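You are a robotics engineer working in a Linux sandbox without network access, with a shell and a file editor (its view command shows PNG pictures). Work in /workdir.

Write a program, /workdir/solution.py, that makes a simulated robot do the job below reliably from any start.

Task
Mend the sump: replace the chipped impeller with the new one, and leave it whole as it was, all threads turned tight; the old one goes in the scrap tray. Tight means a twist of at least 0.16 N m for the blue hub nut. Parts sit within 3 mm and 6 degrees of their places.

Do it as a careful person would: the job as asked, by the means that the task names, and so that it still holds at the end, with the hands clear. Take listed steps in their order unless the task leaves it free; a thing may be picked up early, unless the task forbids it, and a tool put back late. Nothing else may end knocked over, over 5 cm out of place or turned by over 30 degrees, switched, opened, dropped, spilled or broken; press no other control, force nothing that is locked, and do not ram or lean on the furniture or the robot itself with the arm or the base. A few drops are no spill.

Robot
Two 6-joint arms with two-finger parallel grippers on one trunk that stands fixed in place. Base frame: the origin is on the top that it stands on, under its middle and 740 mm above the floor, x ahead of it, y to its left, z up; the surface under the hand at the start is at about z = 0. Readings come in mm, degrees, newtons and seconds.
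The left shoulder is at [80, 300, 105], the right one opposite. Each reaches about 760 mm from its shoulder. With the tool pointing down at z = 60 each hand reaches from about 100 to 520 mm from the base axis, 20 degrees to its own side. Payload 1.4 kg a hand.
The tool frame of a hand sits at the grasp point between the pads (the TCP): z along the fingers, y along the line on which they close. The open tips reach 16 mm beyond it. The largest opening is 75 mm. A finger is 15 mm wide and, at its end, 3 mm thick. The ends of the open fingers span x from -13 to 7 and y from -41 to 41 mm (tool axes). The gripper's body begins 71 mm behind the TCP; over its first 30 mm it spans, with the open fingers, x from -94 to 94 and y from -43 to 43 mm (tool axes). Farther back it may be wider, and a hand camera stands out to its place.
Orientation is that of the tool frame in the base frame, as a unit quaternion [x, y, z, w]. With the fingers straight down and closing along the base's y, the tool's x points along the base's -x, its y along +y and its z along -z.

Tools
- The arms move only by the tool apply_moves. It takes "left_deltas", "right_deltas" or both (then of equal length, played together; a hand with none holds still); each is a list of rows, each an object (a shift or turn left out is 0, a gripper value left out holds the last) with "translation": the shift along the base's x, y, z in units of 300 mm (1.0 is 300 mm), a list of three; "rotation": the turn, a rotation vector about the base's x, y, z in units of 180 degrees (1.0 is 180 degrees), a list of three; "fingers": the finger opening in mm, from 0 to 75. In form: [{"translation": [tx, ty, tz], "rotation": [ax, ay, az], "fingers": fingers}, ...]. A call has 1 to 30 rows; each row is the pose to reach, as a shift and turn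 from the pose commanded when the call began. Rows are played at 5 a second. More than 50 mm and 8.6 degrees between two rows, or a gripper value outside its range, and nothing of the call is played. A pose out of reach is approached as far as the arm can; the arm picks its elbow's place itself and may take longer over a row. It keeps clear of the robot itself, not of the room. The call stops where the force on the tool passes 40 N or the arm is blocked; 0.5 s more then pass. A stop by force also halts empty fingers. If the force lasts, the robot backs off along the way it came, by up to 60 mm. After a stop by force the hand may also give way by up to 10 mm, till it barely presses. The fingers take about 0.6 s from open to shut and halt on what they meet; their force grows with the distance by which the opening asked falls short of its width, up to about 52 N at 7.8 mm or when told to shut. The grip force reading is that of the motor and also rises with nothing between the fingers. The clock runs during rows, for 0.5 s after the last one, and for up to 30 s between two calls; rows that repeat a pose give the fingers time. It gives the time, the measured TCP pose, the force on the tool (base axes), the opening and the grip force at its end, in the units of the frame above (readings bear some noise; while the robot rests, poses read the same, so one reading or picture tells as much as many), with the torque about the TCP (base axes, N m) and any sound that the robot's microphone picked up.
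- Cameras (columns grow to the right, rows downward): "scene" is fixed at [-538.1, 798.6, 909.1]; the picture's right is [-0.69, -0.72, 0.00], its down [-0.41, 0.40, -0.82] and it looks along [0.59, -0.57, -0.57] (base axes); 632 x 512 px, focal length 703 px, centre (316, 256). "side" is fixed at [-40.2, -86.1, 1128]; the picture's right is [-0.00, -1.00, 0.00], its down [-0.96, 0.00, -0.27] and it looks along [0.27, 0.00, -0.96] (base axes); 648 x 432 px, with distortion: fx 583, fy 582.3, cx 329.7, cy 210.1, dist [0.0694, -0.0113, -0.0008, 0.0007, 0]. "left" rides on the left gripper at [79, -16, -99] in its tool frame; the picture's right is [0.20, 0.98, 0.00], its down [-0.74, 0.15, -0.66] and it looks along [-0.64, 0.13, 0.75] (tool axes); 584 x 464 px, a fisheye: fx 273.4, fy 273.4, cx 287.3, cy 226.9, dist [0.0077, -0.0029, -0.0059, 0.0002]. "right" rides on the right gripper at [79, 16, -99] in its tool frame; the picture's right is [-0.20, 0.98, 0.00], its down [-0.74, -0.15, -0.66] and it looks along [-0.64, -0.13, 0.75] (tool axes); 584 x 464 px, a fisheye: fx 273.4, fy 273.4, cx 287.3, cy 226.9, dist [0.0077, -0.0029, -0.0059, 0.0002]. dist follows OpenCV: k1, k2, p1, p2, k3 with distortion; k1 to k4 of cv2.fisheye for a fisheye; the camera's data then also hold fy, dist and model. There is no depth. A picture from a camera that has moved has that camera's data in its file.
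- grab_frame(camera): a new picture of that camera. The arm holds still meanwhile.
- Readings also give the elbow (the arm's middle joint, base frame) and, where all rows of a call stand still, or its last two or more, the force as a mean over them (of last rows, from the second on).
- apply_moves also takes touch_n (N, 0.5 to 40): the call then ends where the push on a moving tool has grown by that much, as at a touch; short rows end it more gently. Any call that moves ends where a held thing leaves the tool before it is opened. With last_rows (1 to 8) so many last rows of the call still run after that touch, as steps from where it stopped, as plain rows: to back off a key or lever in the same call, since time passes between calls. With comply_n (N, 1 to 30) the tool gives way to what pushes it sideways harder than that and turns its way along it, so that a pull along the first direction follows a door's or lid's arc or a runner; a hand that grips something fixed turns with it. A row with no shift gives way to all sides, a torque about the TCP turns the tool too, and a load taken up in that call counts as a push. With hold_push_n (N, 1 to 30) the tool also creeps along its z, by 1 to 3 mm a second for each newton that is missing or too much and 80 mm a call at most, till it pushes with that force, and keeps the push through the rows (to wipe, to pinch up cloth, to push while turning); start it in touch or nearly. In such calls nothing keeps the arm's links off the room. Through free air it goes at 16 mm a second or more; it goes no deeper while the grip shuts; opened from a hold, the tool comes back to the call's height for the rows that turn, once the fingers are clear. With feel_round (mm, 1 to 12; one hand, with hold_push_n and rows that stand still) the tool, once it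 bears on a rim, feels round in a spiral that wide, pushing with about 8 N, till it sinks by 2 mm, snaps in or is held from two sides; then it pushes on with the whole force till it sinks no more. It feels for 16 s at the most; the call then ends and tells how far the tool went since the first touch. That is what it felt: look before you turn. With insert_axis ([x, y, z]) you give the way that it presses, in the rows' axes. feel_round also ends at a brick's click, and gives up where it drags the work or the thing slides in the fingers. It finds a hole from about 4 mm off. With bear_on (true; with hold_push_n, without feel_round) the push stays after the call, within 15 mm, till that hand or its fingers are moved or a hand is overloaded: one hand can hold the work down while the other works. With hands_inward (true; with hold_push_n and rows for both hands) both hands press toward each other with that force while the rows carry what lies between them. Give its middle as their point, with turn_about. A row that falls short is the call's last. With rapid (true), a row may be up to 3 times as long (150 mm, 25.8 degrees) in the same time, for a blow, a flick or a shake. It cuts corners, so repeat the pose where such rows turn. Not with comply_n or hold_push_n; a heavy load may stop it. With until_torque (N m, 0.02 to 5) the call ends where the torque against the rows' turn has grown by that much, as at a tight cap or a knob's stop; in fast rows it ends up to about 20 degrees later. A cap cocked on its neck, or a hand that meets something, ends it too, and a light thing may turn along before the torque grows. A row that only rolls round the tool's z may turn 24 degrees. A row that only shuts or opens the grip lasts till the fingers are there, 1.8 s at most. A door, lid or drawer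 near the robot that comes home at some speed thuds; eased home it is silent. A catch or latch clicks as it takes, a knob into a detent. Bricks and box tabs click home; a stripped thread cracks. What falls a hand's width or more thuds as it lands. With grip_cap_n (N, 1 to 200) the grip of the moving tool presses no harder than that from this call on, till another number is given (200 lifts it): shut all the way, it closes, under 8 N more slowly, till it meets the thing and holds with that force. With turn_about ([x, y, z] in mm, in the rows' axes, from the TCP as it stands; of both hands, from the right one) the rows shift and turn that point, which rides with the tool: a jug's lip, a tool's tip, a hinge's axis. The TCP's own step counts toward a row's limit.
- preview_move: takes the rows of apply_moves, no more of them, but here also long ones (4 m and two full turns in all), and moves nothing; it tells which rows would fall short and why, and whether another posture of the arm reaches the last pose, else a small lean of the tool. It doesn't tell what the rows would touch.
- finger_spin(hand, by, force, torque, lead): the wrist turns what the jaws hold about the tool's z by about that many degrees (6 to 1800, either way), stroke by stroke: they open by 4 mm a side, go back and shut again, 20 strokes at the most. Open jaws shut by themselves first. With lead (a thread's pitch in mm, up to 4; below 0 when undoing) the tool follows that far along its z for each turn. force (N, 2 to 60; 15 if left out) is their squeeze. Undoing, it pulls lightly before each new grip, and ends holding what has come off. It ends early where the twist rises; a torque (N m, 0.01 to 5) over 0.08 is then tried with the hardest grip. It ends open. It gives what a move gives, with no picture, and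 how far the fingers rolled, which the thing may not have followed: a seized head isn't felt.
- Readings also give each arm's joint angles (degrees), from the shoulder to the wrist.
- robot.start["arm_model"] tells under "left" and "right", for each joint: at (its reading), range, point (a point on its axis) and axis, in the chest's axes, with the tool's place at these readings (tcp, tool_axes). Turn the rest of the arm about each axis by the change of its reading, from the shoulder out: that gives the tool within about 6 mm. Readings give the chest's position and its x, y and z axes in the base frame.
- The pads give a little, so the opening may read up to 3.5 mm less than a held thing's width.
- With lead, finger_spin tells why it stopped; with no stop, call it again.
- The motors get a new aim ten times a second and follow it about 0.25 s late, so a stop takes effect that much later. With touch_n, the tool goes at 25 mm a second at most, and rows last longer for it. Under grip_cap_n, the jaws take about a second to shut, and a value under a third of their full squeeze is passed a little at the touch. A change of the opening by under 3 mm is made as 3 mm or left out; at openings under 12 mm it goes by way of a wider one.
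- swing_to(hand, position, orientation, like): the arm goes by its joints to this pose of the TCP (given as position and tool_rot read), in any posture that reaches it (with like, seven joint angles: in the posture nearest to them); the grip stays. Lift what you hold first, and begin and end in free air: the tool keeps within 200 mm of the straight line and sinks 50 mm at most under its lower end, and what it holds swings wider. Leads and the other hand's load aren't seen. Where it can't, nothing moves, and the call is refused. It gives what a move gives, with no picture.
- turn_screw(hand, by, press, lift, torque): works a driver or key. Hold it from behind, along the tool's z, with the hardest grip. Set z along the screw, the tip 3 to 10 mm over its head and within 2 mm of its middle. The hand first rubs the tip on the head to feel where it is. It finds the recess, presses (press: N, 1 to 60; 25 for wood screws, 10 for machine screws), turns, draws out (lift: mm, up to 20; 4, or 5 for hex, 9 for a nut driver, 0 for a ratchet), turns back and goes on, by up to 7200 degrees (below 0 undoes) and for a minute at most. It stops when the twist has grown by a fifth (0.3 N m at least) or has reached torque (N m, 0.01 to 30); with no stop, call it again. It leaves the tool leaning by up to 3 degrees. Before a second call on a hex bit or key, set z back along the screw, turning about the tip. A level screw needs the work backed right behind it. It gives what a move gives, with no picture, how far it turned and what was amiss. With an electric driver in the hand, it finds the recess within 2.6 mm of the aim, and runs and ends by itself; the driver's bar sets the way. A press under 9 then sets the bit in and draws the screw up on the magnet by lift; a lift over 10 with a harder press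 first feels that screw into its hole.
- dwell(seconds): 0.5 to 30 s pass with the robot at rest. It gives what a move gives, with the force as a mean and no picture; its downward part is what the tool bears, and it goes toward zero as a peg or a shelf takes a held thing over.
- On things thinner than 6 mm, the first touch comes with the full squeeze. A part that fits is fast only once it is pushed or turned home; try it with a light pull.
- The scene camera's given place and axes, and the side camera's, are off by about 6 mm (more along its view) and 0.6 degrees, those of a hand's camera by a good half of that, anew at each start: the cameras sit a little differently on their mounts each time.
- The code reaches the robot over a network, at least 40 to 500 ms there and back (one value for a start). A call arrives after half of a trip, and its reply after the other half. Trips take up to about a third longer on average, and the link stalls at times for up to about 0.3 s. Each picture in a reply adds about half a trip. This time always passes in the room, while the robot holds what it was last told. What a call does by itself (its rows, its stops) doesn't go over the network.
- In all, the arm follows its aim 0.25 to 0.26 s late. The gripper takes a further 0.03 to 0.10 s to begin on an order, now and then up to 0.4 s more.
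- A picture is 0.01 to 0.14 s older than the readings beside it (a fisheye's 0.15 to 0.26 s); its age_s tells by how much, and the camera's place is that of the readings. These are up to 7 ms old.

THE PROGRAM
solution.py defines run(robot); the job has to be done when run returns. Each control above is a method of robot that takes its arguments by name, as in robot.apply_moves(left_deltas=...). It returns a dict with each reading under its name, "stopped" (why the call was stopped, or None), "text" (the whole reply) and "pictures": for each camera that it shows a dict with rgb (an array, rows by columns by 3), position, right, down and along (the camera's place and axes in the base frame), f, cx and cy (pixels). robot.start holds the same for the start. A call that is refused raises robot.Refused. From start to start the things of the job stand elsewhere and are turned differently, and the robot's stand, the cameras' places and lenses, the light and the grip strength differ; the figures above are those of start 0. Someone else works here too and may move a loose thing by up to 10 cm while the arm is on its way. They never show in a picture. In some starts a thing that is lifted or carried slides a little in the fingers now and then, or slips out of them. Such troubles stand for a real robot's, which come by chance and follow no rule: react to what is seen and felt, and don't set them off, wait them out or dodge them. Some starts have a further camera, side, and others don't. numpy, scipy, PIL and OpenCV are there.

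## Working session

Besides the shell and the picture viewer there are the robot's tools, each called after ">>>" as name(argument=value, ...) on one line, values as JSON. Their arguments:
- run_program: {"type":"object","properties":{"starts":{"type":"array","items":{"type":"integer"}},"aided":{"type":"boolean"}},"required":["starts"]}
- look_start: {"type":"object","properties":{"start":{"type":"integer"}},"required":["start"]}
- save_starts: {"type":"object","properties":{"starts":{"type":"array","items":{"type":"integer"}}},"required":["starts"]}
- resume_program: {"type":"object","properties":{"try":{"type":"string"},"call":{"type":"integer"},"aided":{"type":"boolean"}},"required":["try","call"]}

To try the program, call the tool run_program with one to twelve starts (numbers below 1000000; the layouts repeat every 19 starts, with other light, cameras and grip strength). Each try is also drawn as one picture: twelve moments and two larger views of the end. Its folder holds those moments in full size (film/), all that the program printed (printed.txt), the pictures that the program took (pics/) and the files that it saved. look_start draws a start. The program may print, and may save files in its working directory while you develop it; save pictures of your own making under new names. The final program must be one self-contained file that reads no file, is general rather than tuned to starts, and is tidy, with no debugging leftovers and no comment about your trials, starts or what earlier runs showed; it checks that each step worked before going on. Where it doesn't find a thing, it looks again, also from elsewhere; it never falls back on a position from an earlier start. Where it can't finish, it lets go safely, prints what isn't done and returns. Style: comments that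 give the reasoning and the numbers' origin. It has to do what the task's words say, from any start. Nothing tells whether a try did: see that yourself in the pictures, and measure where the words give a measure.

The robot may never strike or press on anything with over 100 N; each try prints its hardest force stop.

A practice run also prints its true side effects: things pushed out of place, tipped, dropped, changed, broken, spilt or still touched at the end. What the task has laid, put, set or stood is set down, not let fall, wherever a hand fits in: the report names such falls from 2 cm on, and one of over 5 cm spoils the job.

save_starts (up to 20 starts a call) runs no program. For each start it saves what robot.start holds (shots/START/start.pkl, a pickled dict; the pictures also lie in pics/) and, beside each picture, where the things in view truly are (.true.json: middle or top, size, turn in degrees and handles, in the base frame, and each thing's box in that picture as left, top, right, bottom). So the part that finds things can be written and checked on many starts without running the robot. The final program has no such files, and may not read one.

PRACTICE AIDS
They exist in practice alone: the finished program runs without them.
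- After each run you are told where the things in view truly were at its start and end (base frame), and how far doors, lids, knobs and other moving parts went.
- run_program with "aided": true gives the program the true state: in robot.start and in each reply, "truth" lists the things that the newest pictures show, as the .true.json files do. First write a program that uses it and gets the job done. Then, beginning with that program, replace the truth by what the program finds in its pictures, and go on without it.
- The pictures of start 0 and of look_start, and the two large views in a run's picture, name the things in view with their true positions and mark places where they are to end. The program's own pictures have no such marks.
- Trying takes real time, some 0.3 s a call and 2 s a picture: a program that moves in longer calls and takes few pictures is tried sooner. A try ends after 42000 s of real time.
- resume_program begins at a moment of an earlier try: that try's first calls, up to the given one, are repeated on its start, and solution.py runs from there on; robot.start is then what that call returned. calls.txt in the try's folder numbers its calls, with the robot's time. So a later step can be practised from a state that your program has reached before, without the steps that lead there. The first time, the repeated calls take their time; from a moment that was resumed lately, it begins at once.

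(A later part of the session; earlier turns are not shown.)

```bash
cd /workdir; cat > /tmp/a.py <<'E'
import cv2,numpy as np,json
ims=[cv2.imread(f'shots/{s}/pics/000_side.png') for s in range(19)]
print([i.shape for i in ims])
ims=[cv2.resize(i,(648,432)) for i in ims]
cv2.imwrite('/tmp/m1.png',np.vstack([np.hstack(ims[i*3:i*3+3]) for i in range(3)]))
ims=[cv2.imread(f'shots/{s}/pics/000_scene.png') for s in range(19)]
print([i.shape for i in ims])
ims=[cv2.resize(i,(632,512)) for i in ims]
cv2.imwrite('/tmp/m2.png',np.vstack([np.hstack(ims[i*3:i*3+3]) for i in range(3)]))
for s in range(19):
    print(s,json.load(open(f'shots/{s}/pics/000_scene.json')))
    print(s,json.load(open(f'shots/{s}/pics/000_side.json')))
for s in range(5):
    print(s,json.load(open(f'shots/{s}/pics/000_left.json')))
E
python3 /tmp/a.py
```

```text
[(432, 648, 3), (432, 648, 3), (432, 648, 3), (432, 648, 3), (432, 648, 3), (432, 648, 3), (432, 648, 3), (432, 648, 3), (432, 648, 3), (432, 648, 3), (432, 648, 3), (432, 648, 3), (432, 648, 3), (432, 648, 3), (432, 648, 3), (432, 648, 3), (432, 648, 3), (432, 648, 3), (432, 648, 3)]
[(512, 632, 3), (512, 632, 3), (512, 632, 3), (512, 632, 3), (512, 632, 3), (512, 632, 3), (512, 632, 3), (512, 632, 3), (512, 632, 3), (512, 632, 3), (512, 632, 3), (512, 632, 3), (512, 632, 3), (512, 632, 3), (512, 632, 3), (512, 632, 3), (512, 632, 3), (512, 632, 3), (512, 632, 3)]
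0 {'position': [-538.1, 798.6, 909.1], 'right': [-0.6941, -0.7199, 0.0], 'down': [-0.4097, 0.395, -0.8223], 'along': [0.5919, -0.5707, -0.5691], 'f': 703.4, 'cx': 316.0, 'cy': 256.0, 'age_s': 0.022}
0 {'position': [-40.2, -86.1, 1128.0], 'right': [-0.0001, -1.0, 0.0], 'down': [-0.9616, 0.0001, -0.2744], 'along': [0.2744, 0.0, -0.9616], 'f': 583.0, 'cx': 329.7, 'cy': 210.1, 'fy': 582.3, 'dist': [0.0694, -0.0113, -0.0008, 0.0007, 0], 'model': 'radial', 'age_s': 0.03}
1 {'position': [-338.9, 513.4, 661.4], 'right': [-0.6501, -0.7598, 0.0], 'down': [-0.3741, 0.3201, -0.8704], 'along': [0.6613, -0.5658, -0.4924], 'f': 703.4, 'cx': 316.0, 'cy': 256.0, 'age_s': 0.047}
1 {'position': [391.0, -191.1, 1123.3], 'right': [0.4619, 0.887, 0.0], 'down': [0.8816, -0.4591, -0.1094], 'along': [-0.0971, 0.0505, -0.994], 'f': 392.7, 'cx': 329.7, 'cy': 210.1, 'fy': 392.2, 'dist': [0.0694, -0.0113, -0.0008, 0.0007, 0], 'model': 'radial', 'age_s': 0.041}
2 {'position': [-159.1, 549.8, 770.4], 'right': [-0.8207, -0.5713, 0.0], 'down': [-0.3906, 0.5611, -0.7298], 'along': [0.417, -0.599, -0.6836], 'f': 642.3, 'cx': 316.0, 'cy': 256.0, 'age_s': 0.099}
2 {'position': [425.2, -180.9, 1095.7], 'right': [0.5941, 0.8044, 0.0], 'down': [0.7849, -0.5798, -0.2185], 'along': [-0.1757, 0.1298, -0.9758], 'f': 385.1, 'cx': 329.7, 'cy': 210.1, 'fy': 384.7, 'dist': [0.0694, -0.0113, -0.0008, 0.0007, 0], 'model': 'radial', 'age_s': 0.093}
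3 {'position': [-75.6, -9.8, 643.1], 'right': [-0.1154, -0.9933, 0.0], 'down': [-0.709, 0.0823, -0.7003], 'along': [0.6957, -0.0808, -0.7138], 'f': 268.7, 'cx': 316.0, 'cy': 256.0, 'age_s': 0.034}
3 {'position': [318.2, -137.1, 1052.0], 'right': [0.8816, 0.472, 0.0], 'down': [0.4683, -0.8747, -0.1246], 'along': [-0.0588, 0.1099, -0.9922], 'f': 499.3, 'cx': 329.7, 'cy': 210.1, 'fy': 498.7, 'dist': [0.0694, -0.0113, -0.0008, 0.0007, 0], 'model': 'radial', 'age_s': 0.023}
4 {'position': [-442.5, 421.3, 765.5], 'right': [-0.6734, -0.7393, 0.0], 'down': [-0.4153, 0.3783, -0.8273], 'along': [0.6116, -0.5571, -0.5617], 'f': 703.4, 'cx': 316.0, 'cy': 256.0, 'age_s': 0.077}
4 {'position': [-20.4, -392.8, 1112.2], 'right': [0.6511, -0.759, 0.0], 'down': [-0.7061, -0.6057, -0.3668], 'along': [0.2784, 0.2388, -0.9303], 'f': 583.0, 'cx': 329.7, 'cy': 210.1, 'fy': 582.3, 'dist': [0.0694, -0.0113, -0.0008, 0.0007, 0], 'model': 'radial', 'age_s': 0.093}
5 {'position': [-274.7, 323.7, 956.4], 'right': [-0.7139, -0.7003, 0.0], 'down': [-0.5776, 0.5889, -0.5653], 'along': [0.3959, -0.4036, -0.8249], 'f': 641.7, 'cx': 316.0, 'cy': 256.0, 'age_s': 0.031}
5 {'position': [157.7, -107.4, 1116.4], 'right': [0.9986, -0.0531, 0.0], 'down': [-0.0527, -0.9912, -0.1217], 'along': [0.0065, 0.1216, -0.9926], 'f': 531.4, 'cx': 329.7, 'cy': 210.1, 'fy': 530.8, 'dist': [0.0694, -0.0113, -0.0008, 0.0007, 0], 'model': 'radial', 'age_s': 0.037}
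6 {'position': [-629.1, -1228.2, 1107.8], 'right': [0.7982, -0.6024, 0.0], 'down': [-0.3169, -0.4198, -0.8505], 'along': [0.5123, 0.6788, -0.526], 'f': 703.4, 'cx': 316.0, 'cy': 256.0, 'age_s': 0.096}
6 {'position': [-52.0, 133.6, 1089.3], 'right': [-0.6865, -0.7272, 0.0], 'down': [-0.7, 0.6608, -0.2708], 'along': [0.1969, -0.1859, -0.9626], 'f': 467.4, 'cx': 329.7, 'cy': 210.1, 'fy': 466.9, 'dist': [0.0694, -0.0113, -0.0008, 0.0007, 0], 'model': 'radial', 'age_s': 0.099}
7 {'position': [-70.8, -740.6, 771.1], 'right': [0.8962, -0.4436, 0.0], 'down': [-0.29, -0.586, -0.7566], 'along': [0.3356, 0.6781, -0.6538], 'f': 637.1, 'cx': 316.0, 'cy': 256.0, 'age_s': 0.033}
7 {'position': [165.1, 28.9, 1108.4], 'right': [-0.8548, -0.5189, 0.0], 'down': [-0.5145, 0.8477, -0.1294], 'along': [0.0671, -0.1106, -0.9916], 'f': 380.8, 'cx': 329.7, 'cy': 210.1, 'fy': 380.3, 'dist': [0.0694, -0.0113, -0.0008, 0.0007, 0], 'model': 'radial', 'age_s': 0.032}
8 {'position': [-268.7, 572.3, 763.8], 'right': [-0.7388, -0.674, 0.0], 'down': [-0.4143, 0.4541, -0.7888], 'along': [0.5316, -0.5827, -0.6146], 'f': 703.4, 'cx': 316.0, 'cy': 256.0, 'age_s': 0.021}
8 {'position': [-13.9, -349.8, 1072.8], 'right': [0.7965, -0.6047, 0.0], 'down': [-0.5421, -0.7141, -0.4428], 'along': [0.2678, 0.3527, -0.8966], 'f': 545.6, 'cx': 329.7, 'cy': 210.1, 'fy': 544.9, 'dist': [0.0694, -0.0113, -0.0008, 0.0007, 0], 'model': 'radial', 'age_s': 0.022}
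9 {'position': [-267.6, 555.5, 748.8], 'right': [-0.7025, -0.7117, 0.0], 'down': [-0.4326, 0.427, -0.7941], 'along': [0.5651, -0.5578, -0.6078], 'f': 703.4, 'cx': 316.0, 'cy': 256.0, 'age_s': 0.038}
9 {'position': [-15.3, -194.5, 1117.9], 'right': [0.5095, -0.8605, 0.0], 'down': [-0.8157, -0.4829, -0.3186], 'along': [0.2741, 0.1623, -0.9479], 'f': 542.4, 'cx': 329.7, 'cy': 210.1, 'fy': 541.7, 'dist': [0.0694, -0.0113, -0.0008, 0.0007, 0], 'model': 'radial', 'age_s': 0.047}
10 {'position': [-424.5, 390.9, 757.7], 'right': [-0.683, -0.7304, 0.0], 'down': [-0.4431, 0.4144, -0.795], 'along': [0.5806, -0.543, -0.6067], 'f': 703.4, 'cx': 316.0, 'cy': 256.0, 'age_s': 0.071}
10 {'position': [223.6, -71.6, 1141.1], 'right': [-0.459, 0.8884, 0.0], 'down': [0.8841, 0.4568, -0.099], 'along': [-0.0879, -0.0454, -0.9951], 'f': 401.2, 'cx': 329.7, 'cy': 210.1, 'fy': 400.7, 'dist': [0.0694, -0.0113, -0.0008, 0.0007, 0], 'model': 'radial', 'age_s': 0.096}
11 {'position': [-294.7, 490.1, 737.9], 'right': [-0.6593, -0.7519, 0.0], 'down': [-0.448, 0.3928, -0.8031], 'along': [0.6039, -0.5295, -0.5958], 'f': 703.4, 'cx': 316.0, 'cy': 256.0, 'age_s': 0.071}
11 {'position': [281.8, -77.5, 1139.3], 'right': [0.3659, 0.9307, 0.0], 'down': [0.9294, -0.3654, -0.0509], 'along': [-0.0474, 0.0186, -0.9987], 'f': 480.5, 'cx': 329.7, 'cy': 210.1, 'fy': 479.9, 'dist': [0.0694, -0.0113, -0.0008, 0.0007, 0], 'model': 'radial', 'age_s': 0.041}
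12 {'position': [-467.0, 826.0, 988.5], 'right': [-0.7731, -0.6343, 0.0], 'down': [-0.3947, 0.4811, -0.7828], 'along': [0.4965, -0.6052, -0.6223], 'f': 703.4, 'cx': 316.0, 'cy': 256.0, 'age_s': 0.083}
12 {'position': [-203.0, -325.4, 1445.1], 'right': [0.5854, -0.8108, 0.0], 'down': [-0.7502, -0.5416, -0.3793], 'along': [0.3075, 0.222, -0.9253], 'f': 583.0, 'cx': 329.7, 'cy': 210.1, 'fy': 582.3, 'dist': [0.0694, -0.0113, -0.0008, 0.0007, 0], 'model': 'radial', 'age_s': 0.098}
13 {'position': [-282.9, 475.2, 887.2], 'right': [-0.7061, -0.7082, 0.0], 'down': [-0.5462, 0.5445, -0.6365], 'along': [0.4508, -0.4494, -0.7712], 'f': 623.7, 'cx': 316.0, 'cy': 256.0, 'age_s': 0.045}
13 {'position': [-138.1, -89.7, 1090.7], 'right': [0.4132, -0.9107, 0.0], 'down': [-0.8558, -0.3883, -0.3417], 'along': [0.3112, 0.1412, -0.9398], 'f': 533.6, 'cx': 329.7, 'cy': 210.1, 'fy': 533.0, 'dist': [0.0694, -0.0113, -0.0008, 0.0007, 0], 'model': 'radial', 'age_s': 0.036}
14 {'position': [3.9, -635.4, 837.4], 'right': [0.9319, -0.3628, 0.0], 'down': [-0.2601, -0.668, -0.6972], 'along': [0.253, 0.6497, -0.7168], 'f': 624.0, 'cx': 316.0, 'cy': 256.0, 'age_s': 0.042}
14 {'position': [-94.4, 90.0, 1057.0], 'right': [-0.4601, -0.8879, 0.0], 'down': [-0.8432, 0.437, -0.313], 'along': [0.2779, -0.144, -0.9497], 'f': 448.6, 'cx': 329.7, 'cy': 210.1, 'fy': 448.1, 'dist': [0.0694, -0.0113, -0.0008, 0.0007, 0], 'model': 'radial', 'age_s': 0.03}
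15 {'position': [-191.2, 477.5, 838.0], 'right': [-0.8309, -0.5564, 0.0], 'down': [-0.3917, 0.5851, -0.7101], 'along': [0.3951, -0.59, -0.7041], 'f': 686.0, 'cx': 316.0, 'cy': 256.0, 'age_s': 0.097}
15 {'position': [-53.8, -277.2, 1090.6], 'right': [0.4616, -0.8871, 0.0], 'down': [-0.8317, -0.4328, -0.3479], 'along': [0.3086, 0.1606, -0.9375], 'f': 580.4, 'cx': 329.7, 'cy': 210.1, 'fy': 579.8, 'dist': [0.0694, -0.0113, -0.0008, 0.0007, 0], 'model': 'radial', 'age_s': 0.109}
16 {'position': [-429.8, 523.9, 1172.1], 'right': [-0.6381, -0.77, 0.0], 'down': [-0.5824, 0.4826, -0.6542], 'along': [0.5037, -0.4174, -0.7564], 'f': 703.4, 'cx': 316.0, 'cy': 256.0, 'age_s': 0.043}
16 {'position': [-46.6, 39.3, 1085.6], 'right': [-0.0819, -0.9966, 0.0], 'down': [-0.9362, 0.0769, -0.3429], 'along': [0.3418, -0.0281, -0.9394], 'f': 583.0, 'cx': 329.7, 'cy': 210.1, 'fy': 582.3, 'dist': [0.0694, -0.0113, -0.0008, 0.0007, 0], 'model': 'radial', 'age_s': 0.032}
17 {'position': [-342.7, 558.3, 723.0], 'right': [-0.6994, -0.7147, 0.0], 'down': [-0.4178, 0.4088, -0.8114], 'along': [0.5799, -0.5675, -0.5845], 'f': 703.4, 'cx': 316.0, 'cy': 256.0, 'age_s': 0.045}
17 {'position': [202.8, -18.1, 1159.7], 'right': [0.0, 0.9998, -0.0176], 'down': [0.9993, 0.0006, 0.0366], 'along': [0.0366, -0.0175, -0.9992], 'f': 381.8, 'cx': 329.7, 'cy': 210.1, 'fy': 381.3, 'dist': [0.0694, -0.0113, -0.0008, 0.0007, 0], 'model': 'radial', 'age_s': 0.068}
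18 {'position': [46.6, -85.1, 1030.2], 'right': [0.4535, -0.8912, 0.0], 'down': [-0.8701, -0.4428, -0.2164], 'along': [0.1929, 0.0982, -0.9763], 'f': 684.0, 'cx': 316.0, 'cy': 256.0, 'age_s': 0.094}
18 {'position': [455.6, 218.1, 1368.7], 'right': [-0.6928, 0.7212, 0.0], 'down': [0.6937, 0.6664, -0.2734], 'along': [-0.1972, -0.1894, -0.9619], 'f': 583.0, 'cx': 329.7, 'cy': 210.1, 'fy': 582.3, 'dist': [0.0694, -0.0113, -0.0008, 0.0007, 0], 'model': 'radial', 'age_s': 0.071}
0 {'position': [319.6, 280.9, 216.9], 'right': [-0.203, 0.9791, -0.0028], 'down': [0.7468, 0.1567, 0.6464], 'along': [0.6333, 0.1291, -0.763], 'f': 273.4, 'cx': 287.3, 'cy': 226.9, 'fy': 273.4, 'dist': [0.0077, -0.0029, -0.0059, 0.0002], 'model': 'fisheye', 'age_s': 0.168}
1 {'position': [319.2, 280.4, 226.1], 'right': [-0.2054, 0.9787, 0.0017], 'down': [0.7468, 0.1557, 0.6466], 'along': [0.6325, 0.1341, -0.7629], 'f': 273.4, 'cx': 287.3, 'cy': 226.9, 'fy': 273.4, 'dist': [0.0077, -0.0029, -0.0059, 0.0002], 'model': 'fisheye', 'age_s': 0.181}
2 {'position': [320.4, 281.2, 215.5], 'right': [-0.202, 0.9794, -0.0014], 'down': [0.743, 0.1541, 0.6513], 'along': [0.6381, 0.1306, -0.7588], 'f': 273.4, 'cx': 287.3, 'cy': 226.9, 'fy': 273.4, 'dist': [0.0077, -0.0029, -0.0059, 0.0002], 'model': 'fisheye', 'age_s': 0.197}
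3 {'position': [318.4, 280.4, 217.7], 'right': [-0.202, 0.9794, -0.0001], 'down': [0.7493, 0.1546, 0.644], 'along': [0.6307, 0.1299, -0.7651], 'f': 273.4, 'cx': 287.3, 'cy': 226.9, 'fy': 273.4, 'dist': [0.0077, -0.0029, -0.0059, 0.0002], 'model': 'fisheye', 'age_s': 0.228}
4 {'position': [319.7, 281.0, 217.5], 'right': [-0.2013, 0.9796, -0.0021], 'down': [0.7491, 0.1553, 0.6439], 'along': [0.6311, 0.1281, -0.7651], 'f': 273.4, 'cx': 287.3, 'cy': 226.9, 'fy': 273.4, 'dist': [0.0077, -0.0029, -0.0059, 0.0002], 'model': 'fisheye', 'age_s': 0.168}
```

View /tmp/m1.png

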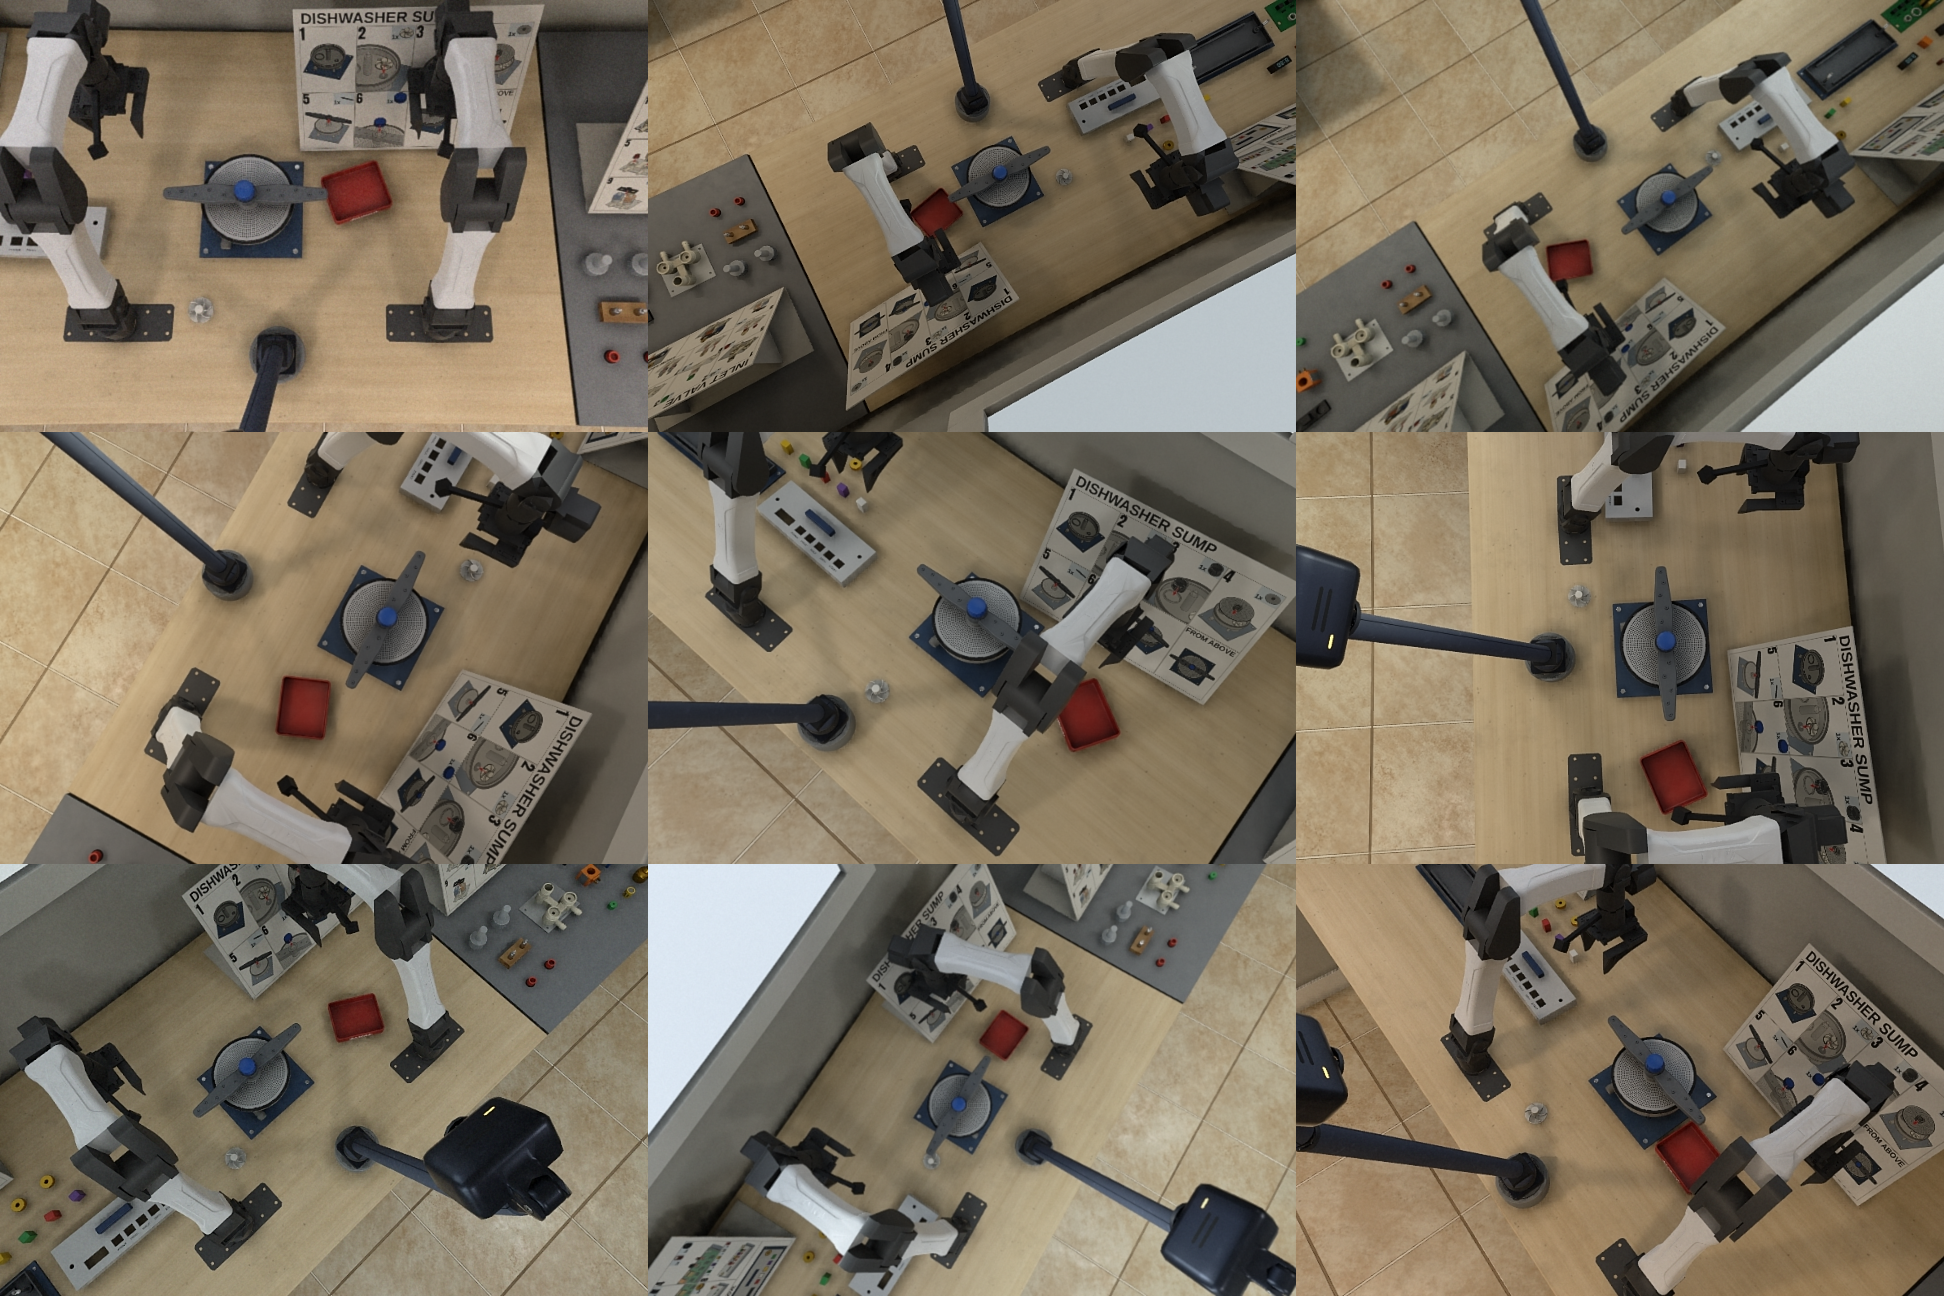

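View /tmp/m2.png

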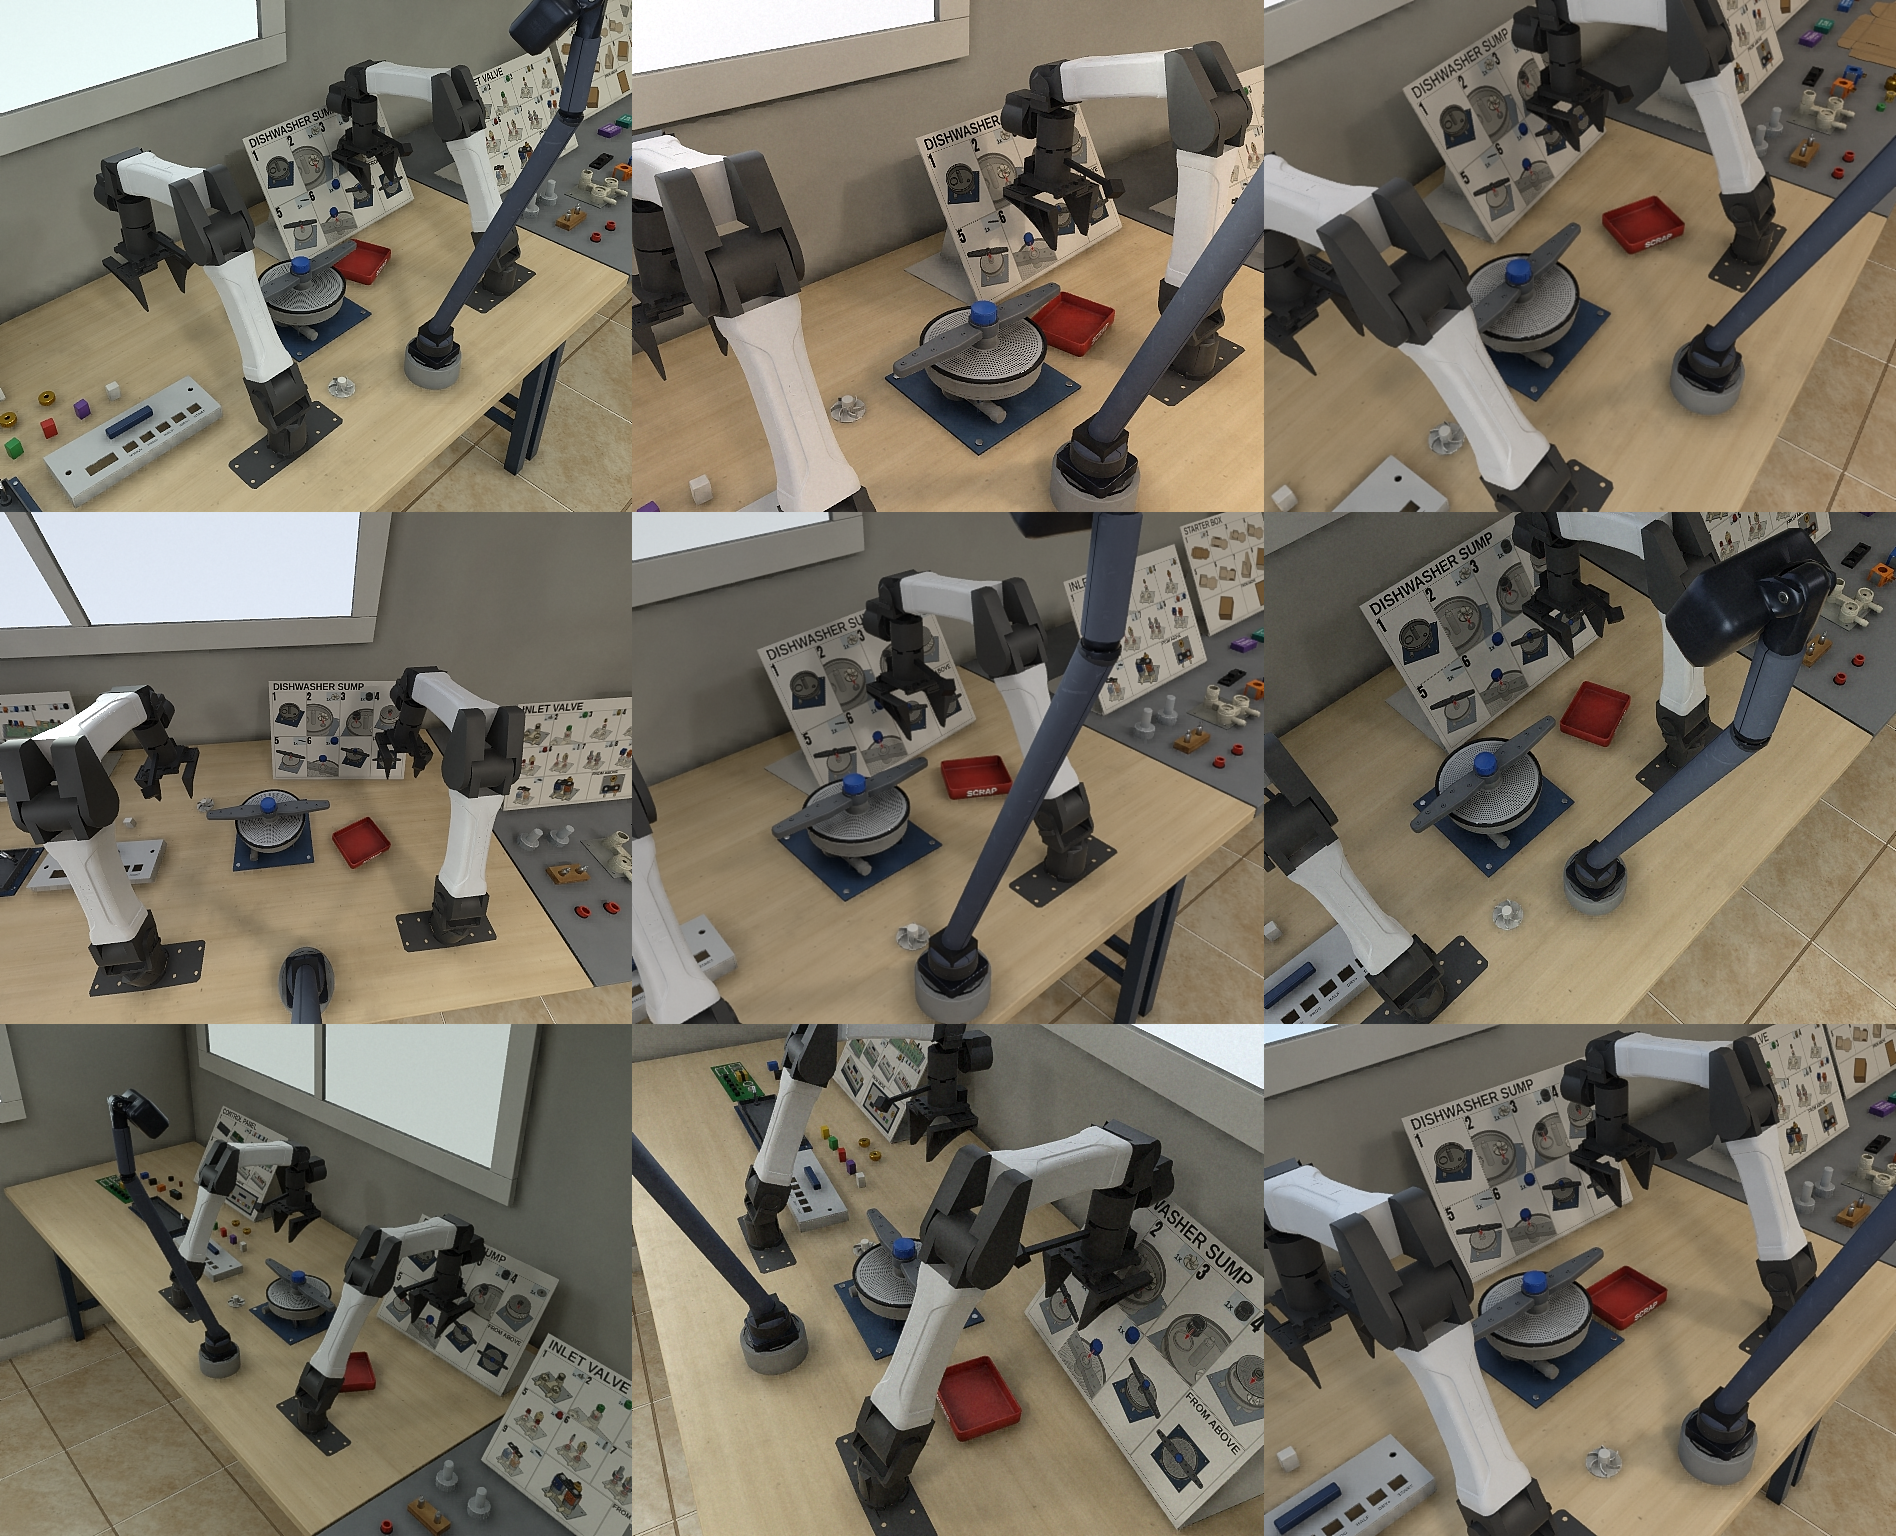

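```bash
cd /workdir; cat > solution.py <<'E'
import numpy as np, cv2, json
from scipy.spatial.transform import Rotation as R
def run(robot):
    print([a for a in dir(robot) if not a.startswith('_')])
    print(robot.start.get('truth'))
    def mv(hand, d, rot=(0,0,0), f=None):
        d=np.array(d,float); rot=np.array(rot,float)
        n=int(max(np.linalg.norm(d)/40, np.linalg.norm(rot)/8,1))+1
        rows=[{'translation':list(d*(i+1)/n/300),'rotation':list(rot*(i+1)/n/180)} for i in range(n)]
        if f is not None:
            for r in rows: r['fingers']=f
        r=robot.apply_moves(**{hand+'_deltas':rows})
        print(r['text']); print(list(r.keys()), list(r['pictures'].keys()))
        return r
    mv('right',(-60,60,60))
    robot.grab_frame(camera='right')
    mv('right',(-40,0,60),(0,-15,0))
    r=robot.grab_frame(camera='right')
    print(r['text'], r.keys())
    mv('right',(0,100,0))
    robot.grab_frame(camera='right')
    mv('right',(0,-200,0))
    robot.grab_frame(camera='right')
E
```

```text
(no output)
```

>>> run_program(starts=[0], aided=true)

```text
start 0: the program ran to its end; ended at 6 s after 8 calls; force stops 0; side effects: none; picture: runs/002_start0/film.png
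truly, at the start (base frame, mm): new impeller middle [83.0, 150.0, 11.0], turned 133.0 degrees; filter screen middle [283.0, 60.0, 83.0], turned -90.0 degrees; spare spray arm middle [283.0, 60.0, 104.0], turned -90.0 degrees; blue hub nut middle [283.0, 60.0, 125.0], turned -90.0 degrees; scrap tray top [314.0, -146.0, 4.0], turned 109.0 degrees; sump leaflet middle [506.0, -240.0, 133.0], turned -89.0 degrees; white key cap middle [348.0, 450.0, 14.0], turned -95.0 degrees; scrap tray middle [314.0, -146.0, 13.0], turned -71.0 degrees; purple key cap middle [348.0, 510.0, 14.0], turned -85.0 degrees; panel fascia middle [233.0, 475.0, 21.0], turned -92.0 degrees; thumb nut middle [418.0, 540.0, 8.0], turned -90.0 degrees; red key cap middle [348.0, 570.0, 14.0], turned -100.0 degrees; thumb nut middle [418.0, 610.0, 8.0], turned -90.0 degrees; green key cap middle [348.0, 630.0, 14.0], turned -80.0 degrees; grey bonnet middle [173.0, -600.0, 30.0], turned -90.0 degrees
truly, at the end (base frame, mm): new impeller middle [83.0, 150.0, 11.0], turned 133.0 degrees; filter screen middle [283.0, 60.0, 83.0], turned -90.0 degrees; spare spray arm middle [283.0, 60.0, 104.0], turned -90.0 degrees; blue hub nut middle [283.0, 60.0, 125.0], turned -90.0 degrees; scrap tray top [314.0, -146.0, 4.0], turned 109.0 degrees; white key cap middle [348.0, 450.0, 14.0], turned -95.0 degrees; purple key cap middle [348.0, 510.0, 14.0], turned -85.0 degrees; sump leaflet middle [506.0, -240.0, 133.0], turned -89.0 degrees; panel fascia middle [233.0, 475.0, 21.0], turned -92.0 degrees; thumb nut middle [418.0, 540.0, 8.0], turned -90.0 degrees; red key cap middle [348.0, 570.0, 14.0], turned -100.0 degrees; scrap tray middle [314.0, -146.0, 13.0], turned -71.0 degrees; thumb nut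 middle [418.0, 610.0, 8.0], turned -90.0 degrees; grey bonnet middle [173.0, -600.0, 30.0], turned -90.0 degrees; green key cap middle [348.0, 630.0, 14.0], turned -80.0 degrees; steel plunger middle [83.0, -618.0, 25.0], turned -90.0 degrees
of", 'chest position', 'chest axes', 'truth', 'pictures'] []
taken dict_keys(['stopped', 'text', 'taken', 'truth', 'pictures'])
t: 3.9
left_position: [397.1, 296.5, 116.9]
left_tool_rot: [0.0, 1.0, -0.003, -0.006]
left_wrist_force: [-0.1, 0.3, 0.2]
left_torque: [-0.02, 0.04, -0.01]
left_grip_width: 74.9
left_finger_force: 0.1
left_joint angles: [0.4, 25.1, 0.0, 75.8, 79.8, 89.7, 0.4]
left_elbow: [191.9, 298.9, 344.2]
right_position: [313.6, -154.6, 225.2]
right_tool_rot: [-0.002, 0.993, 0.006, 0.121]
right_wrist_force: [-4.6, -2.5, -5.3]
right_torque: [0.08, -0.04, 0.04]
right_grip_width: 74.9
right_finger_force: 0.0
right_joint angles: [29.2, 5.8, 0.0, 74.2, 87.5, 96.1, 28.4]
right_elbow: [101.0, -277.1, 367.7]
right joints allow a turn about the tool's z of: [90.0, -160.0]
chest position: [-0.1, 0.3, 104.8]
chest axes: [[1.0, 0.0, 0.0], [0.0, 1.0, 0.0], [0.0, 0.0, 1.0]]
['stopped', 'text', 't', 'left_position', 'left_tool_rot', 'left_wrist_force', 'left_torque', 'left_grip_width', 'left_finger_force', 'left_joint angles', 'left_elbow', 'right_position', 'right_tool_rot', 'right_wrist_force', 'right_torque', 'right_grip_width', 'right_finger_force', 'right_joint angles', 'right_elbow', "right joints allow a turn about the tool's z of", 'chest position', 'chest axes', 'truth', 'pictures'] []
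t: 5.9
left_position: [397.1, 296.0, 116.8]
left_tool_rot: [0.001, 1.0, -0.003, -0.006]
left_wrist_force: [-1.6, 0.7, -0.6]
left_torque: [0.03, 0.04, 0.01]
left_grip_width: 74.9
left_finger_force: 0.1
left_joint angles: [0.5, 25.1, 0.0, 75.8, 79.8, 89.7, 0.4]
left_elbow: [191.9, 298.9, 344.2]
right_position: [313.9, -352.3, 224.1]
right_tool_rot: [0.0, 0.993, 0.003, 0.121]
right_wrist_force: [-4.7, 1.5, -5.7]
right_torque: [-0.03, -0.09, -0.06]
right_grip_width: 74.9
right_finger_force: 0.2
right_joint angles: [-11.7, -1.6, 0.0, 82.2, 85.8, 86.9, -11.4]
right_elbow: [72.1, -302.8, 369.1]
right joints allow a turn about the tool's z of: [140.0, -110.0]
chest position: [-0.1, 0.3, 104.8]
chest axes: [[1.0, 0.0, 0.0], [0.0, 1.0, 0.0], [0.0, 0.0, 1.0]]
['stopped', 'text', 't', 'left_position', 'left_tool_rot', 'left_wrist_force', 'left_torque', 'left_grip_width', 'left_finger_force', 'left_joint angles', 'left_elbow', 'right_position', 'right_tool_rot', 'right_wrist_force', 'right_torque', 'right_grip_width', 'right_finger_force', 'right_joint angles', 'right_elbow', "right joints allow a turn about the tool's z of", 'chest position', 'chest axes', 'truth', 'pictures'] []
```

```bash
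cd /workdir; ls -R runs/002_start0 | head -60; cat runs/002_start0/calls.txt; head -c 4500 runs/002_start0/printed.txt; cat runs/002_start0/pics/*.json | head -c 1500
```

```text
runs/002_start0:
calls.txt
film
film.png
pics
printed.txt
solution.py

runs/002_start0/film:
00_0s.png
01_0s.png
02_0s.png
03_6s.png
04_6s.png
05_6s.png
06_6s.png
07_6s.png
08_6s.png
09_6s.png
10_6s.png
11_6s.png

runs/002_start0/pics:
000_left.json
000_left.png
000_right.json
000_right.png
000_scene.json
000_scene.png
000_side.json
000_side.png
002_right.json
002_right.png
004_right.json
004_right.png
006_right.json
006_right.png
009_right.json
009_right.png
1 1.2 s apply_moves
2 1.4 s grab_frame
3 2.5 s apply_moves
4 2.6 s grab_frame
5 3.9 s apply_moves
6 4.0 s grab_frame
7 5.9 s apply_moves
8 6.1 s grab_frame
['Refused', 'start']
[{'name': 'new impeller', 'centre': [83.0, 150.0, 11.0], 'size': [48.0, 46.0, 22.0], 'yaw': 133.0, 'tilt': 0, 'foot_top_z': [0.0, 22.0]}, {'name': 'filter screen', 'centre': [283.0, 60.0, 83.0], 'size': [164.0, 164.0, 22.0], 'yaw': -90.0, 'tilt': 0, 'foot_top_z': [72.0, 94.0]}, {'name': 'spare spray arm', 'centre': [283.0, 60.0, 104.0], 'size': [300.0, 42.0, 20.0], 'yaw': -90.0, 'tilt': 0, 'foot_top_z': [94.0, 114.0]}, {'name': 'blue hub nut', 'centre': [283.0, 60.0, 125.0], 'size': [34.0, 34.0, 20.0], 'yaw': -90.0, 'tilt': 0, 'foot_top_z': [115.0, 135.0]}, {'name': 'scrap tray', 'top': [314.0, -146.0, 4.0], 'size': [110.0, 90.0], 'yaw': 109.0}, {'name': 'sump leaflet', 'centre': [506.0, -240.0, 133.0], 'size': [420.0, 193.0, 265.0], 'yaw': -89.0, 'tilt': 0, 'foot_top_z': [0.0, 265.0]}, {'name': 'white key cap', 'centre': [348.0, 450.0, 14.0], 'size': [20.0, 16.0, 28.0], 'yaw': -95.0, 'tilt': 0, 'foot_top_z': [0.0, 28.0]}, {'name': 'scrap tray', 'centre': [314.0, -146.0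, 13.0], 'size': [120.0, 100.0, 25.0], 'yaw': -71.0, 'tilt': 0, 'foot_top_z': [0.0, 25.0]}, {'name': 'purple key cap', 'centre': [348.0, 510.0, 14.0], 'size': [20.0, 16.0, 28.0], 'yaw': -85.0, 'tilt': 0, 'foot_top_z': [0.0, 28.0]}, {'name': 'panel fascia', 'centre': [233.0, 475.0, 21.0], 'size': [270.0, 100.0, 41.0], 'yaw': -92.0, 'tilt': 0, 'foot_top_z': [0.0, 41.0]}, {'name': 'thumb nut', 'centre': [418.0, 540.0, 8.0], 'size': [27.0, 27.0, 15.0], 'yaw': -90.0, 'tilt': 0, 'foot_top_z': [0.0, 15.0]}, {'name': 'red key cap', 'centre': [348.0, 570.0, 14.0], 'size': [20.0, 16.0, 28.0], 'yaw': -100.0, 'tilt': 0, 'foot_top_z': [0.0, 28.0]}, {'name': 'thumb nut', 'centre': [418.0, 610.0, 8.0], 'size': [27.0, 27.0, 15.0], 'yaw': -90.0, 'tilt': 0, 'foot_top_z': [0.0, 15.0]}, {'name': 'green key cap', 'centre': [348.0, 630.0, 14.0], 'size': [20.0, 16.0, 28.0], 'yaw': -80.0, 'tilt': 0, 'foot_top_z': [0.0, 28.0]}, {'name': 'grey bonnet', 'centre': [173.0, -600.0, 30.0], 'size': [42.0, 42.0, 60.0], 'yaw': -90.0, 'tilt': 0, 'foot_top_z': [0.0, 60.0]}]
t: 1.2
left_position: [397.1, 296.3, 116.9]
left_tool_rot: [0.0, 1.0, -0.003, -0.006]
left_wrist_force: [1.1, 0.3, 0.6]
left_torque: [0.03, -0.01, -0.03]
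left_grip_width: 74.9
left_finger_force: 0.1
left_joint angles: [0.4, 25.1, 0.0, 75.8, 79.8, 89.7, 0.4]
left_elbow: [191.9, 298.9, 344.2]
right_position: [354.6, -254.0, 162.8]
right_tool_rot: [0.0, 1.0, 0.002, -0.011]
right_wrist_force: [6.7, 0.0, 1.9]
right_torque: [-0.01, 0.04, 0.0]
right_grip_width: 74.9
right_finger_force: 0.1
right_joint angles: [7.6, 17.3, 0.0, 76.1, 87.7, 89.7, 7.6]
right_elbow: [158.0, -286.9, 356.9]
right hand out of reach, approached as far as the arm can: row 3 (row 3: joint 4 at its end (1 is at the shoulder); short by 31.0 mm and 0.0 degrees)
right joints allow a turn about the tool's z of: [110.0, -130.0]
chest position: [-0.1, 0.3, 104.8]
chest axes: [[1.0, 0.0, 0.0], [0.0, 1.0, 0.0], [0.0, 0.0, 1.0]]
['stopped', 'text', 't', 'left_position', 'left_tool_rot', 'left_wrist_force', 'left_torque', 'left_grip_width', 'left_finger_force', 'left_joint angles', 'left_elbow', 'right_position', 'right_tool_rot', 'right_wrist_force', 'right_torque', 'right_grip_width', 'right_finger_force', 'right_joint angles', 'right_elbow', 'right hand out of reach, approached as far as the arm can', "right joints allow a turn about the tool's z of", 'chest position', 'chest axes', 'truth', 'pictures'] []
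t: 2.5
left_position: [397.1, 296.2, 116.9]
left_tool_rot: [0.001, 1.0, -0.003, -0.006]
left_wrist_force: [-0.3, -1.1, -0.6]
left_torque: [0.0, -0.02, 0.0]
left_grip_width: 74.9
left_finger_force: 0.1
left_joint angles: [0.5, 25.1, 0.0, 75.8, 79.8, 89.7, 0.4]
left_elbow: [191.9, 298.9, 344.2]
right_position: [314.2, -254.4, 225.1]
right_tool_rot: [-0.001, 0.993, 0.006, 0.121]
right_wrist_force: [0.8, -1.7, 1.9]
right_torque: [0.02, 0.01, 0.05]
right_grip_width: 74.9
right_finger_force: 0.1
right_joint angles: [9.7, -1.9, 0.0, 82.3, 85.7, 91.6, 9.4]
right_elbow: [71.2, -297.9, 369.2]
right joints allow a turn about the tool's z of: [110.0, -130.0]
chest position: [-0.1, 0.3, 104.8]
chest axes: [[1.0, 0.0, 0.0], [0.0, 1.0, 0.0], [0.0, 0.0, 1.0]]
['stopped', 'text', 't', 'left_position', 'left_tool_rot', 'left_wrist_force', 'left_torque', 'left_grip_width', 'left_finger_force', 'left_joint angles', 'left_elbow', 'right_position', 'right_tool_rot', 'right_wrist_force', 'right_torque', 'right_grip_width', 'right_finger_force', 'right_joint an{"position": [319.6, 280.9, 216.9], "right": [-0.203, 0.9791, -0.0028], "down": [0.7468, 0.1567, 0.6464], "along": [0.6333, 0.1291, -0.763], "f": 273.4, "cx": 287.3, "cy": 226.9, "fy": 273.4, "dist": [0.0077, -0.0029, -0.0059, 0.0002], "model": "fisheye", "age_s": 0.168}{"position": [321.0, -280.1, 222.5], "right": [0.2033, 0.9792, -0.0014], "down": [0.7527, -0.1554, 0.6398], "along": [0.6263, -0.131, -0.7685], "f": 273.4, "cx": 287.3, "cy": 226.9, "fy": 273.4, "dist": [0.0077, -0.0029, -0.0059, 0.0002], "model": "fisheye", "age_s": 0.182}{"position": [-538.1, 798.6, 909.1], "right": [-0.6941, -0.7199, 0.0], "down": [-0.4097, 0.395, -0.8223], "along": [0.5919, -0.5707, -0.5691], "f": 703.4, "cx": 316.0, "cy": 256.0, "age_s": 0.022}{"position":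 [-40.2, -86.1, 1128.0], "right": [-0.0001, -1.0, 0.0], "down": [-0.9616, 0.0001, -0.2744], "along": [0.2744, 0.0, -0.9616], "f": 583.0, "cx": 329.7, "cy": 210.1, "fy": 582.3, "dist": [0.0694, -0.0113, -0.0008, 0.0007, 0], "model": "radial", "age_s": 0.03}{"position": [278.0, -236.9, 263.4], "right": [0.2032, 0.9791, -0.0027], "down": [0.7528, -0.1545, 0.6399], "along": [0.6261, -0.132, -0.7685], "f": 273.4, "cx": 287.3, "cy": 226.9, "fy": 273.4, "dist": [0.0077, -0.0029, -0.0059, 0.0002], "model": "fisheye", "age_s": 0.196}{"position": [213.8, -238.4, 301.9], "right": [0.1936, 0.9793, 0.06], "down": [0.5595, -0.1605, 0.8131], "along": [0.8059, -0.1237, -0.5789], "f": 273.4, "cx": 287.3, "cy": 226.9, "fy": 273.4, "dist": [0.0077, -0.0029
```

```bash
cd /workdir; cat > /tmp/a.py <<'E'
import cv2,numpy as np
ims=[cv2.imread(f'runs/002_start0/pics/{n}_right.png')[::-1,::-1] for n in ['002','004','006','009']]
ims=[cv2.resize(i,None,fx=1.7,fy=1.7,interpolation=cv2.INTER_CUBIC) for i in ims]
cv2.imwrite('/tmp/m1.png',np.vstack([np.hstack(ims[:2]),np.hstack(ims[2:])]))
E
python3 /tmp/a.py
```

```text
(no output)
```

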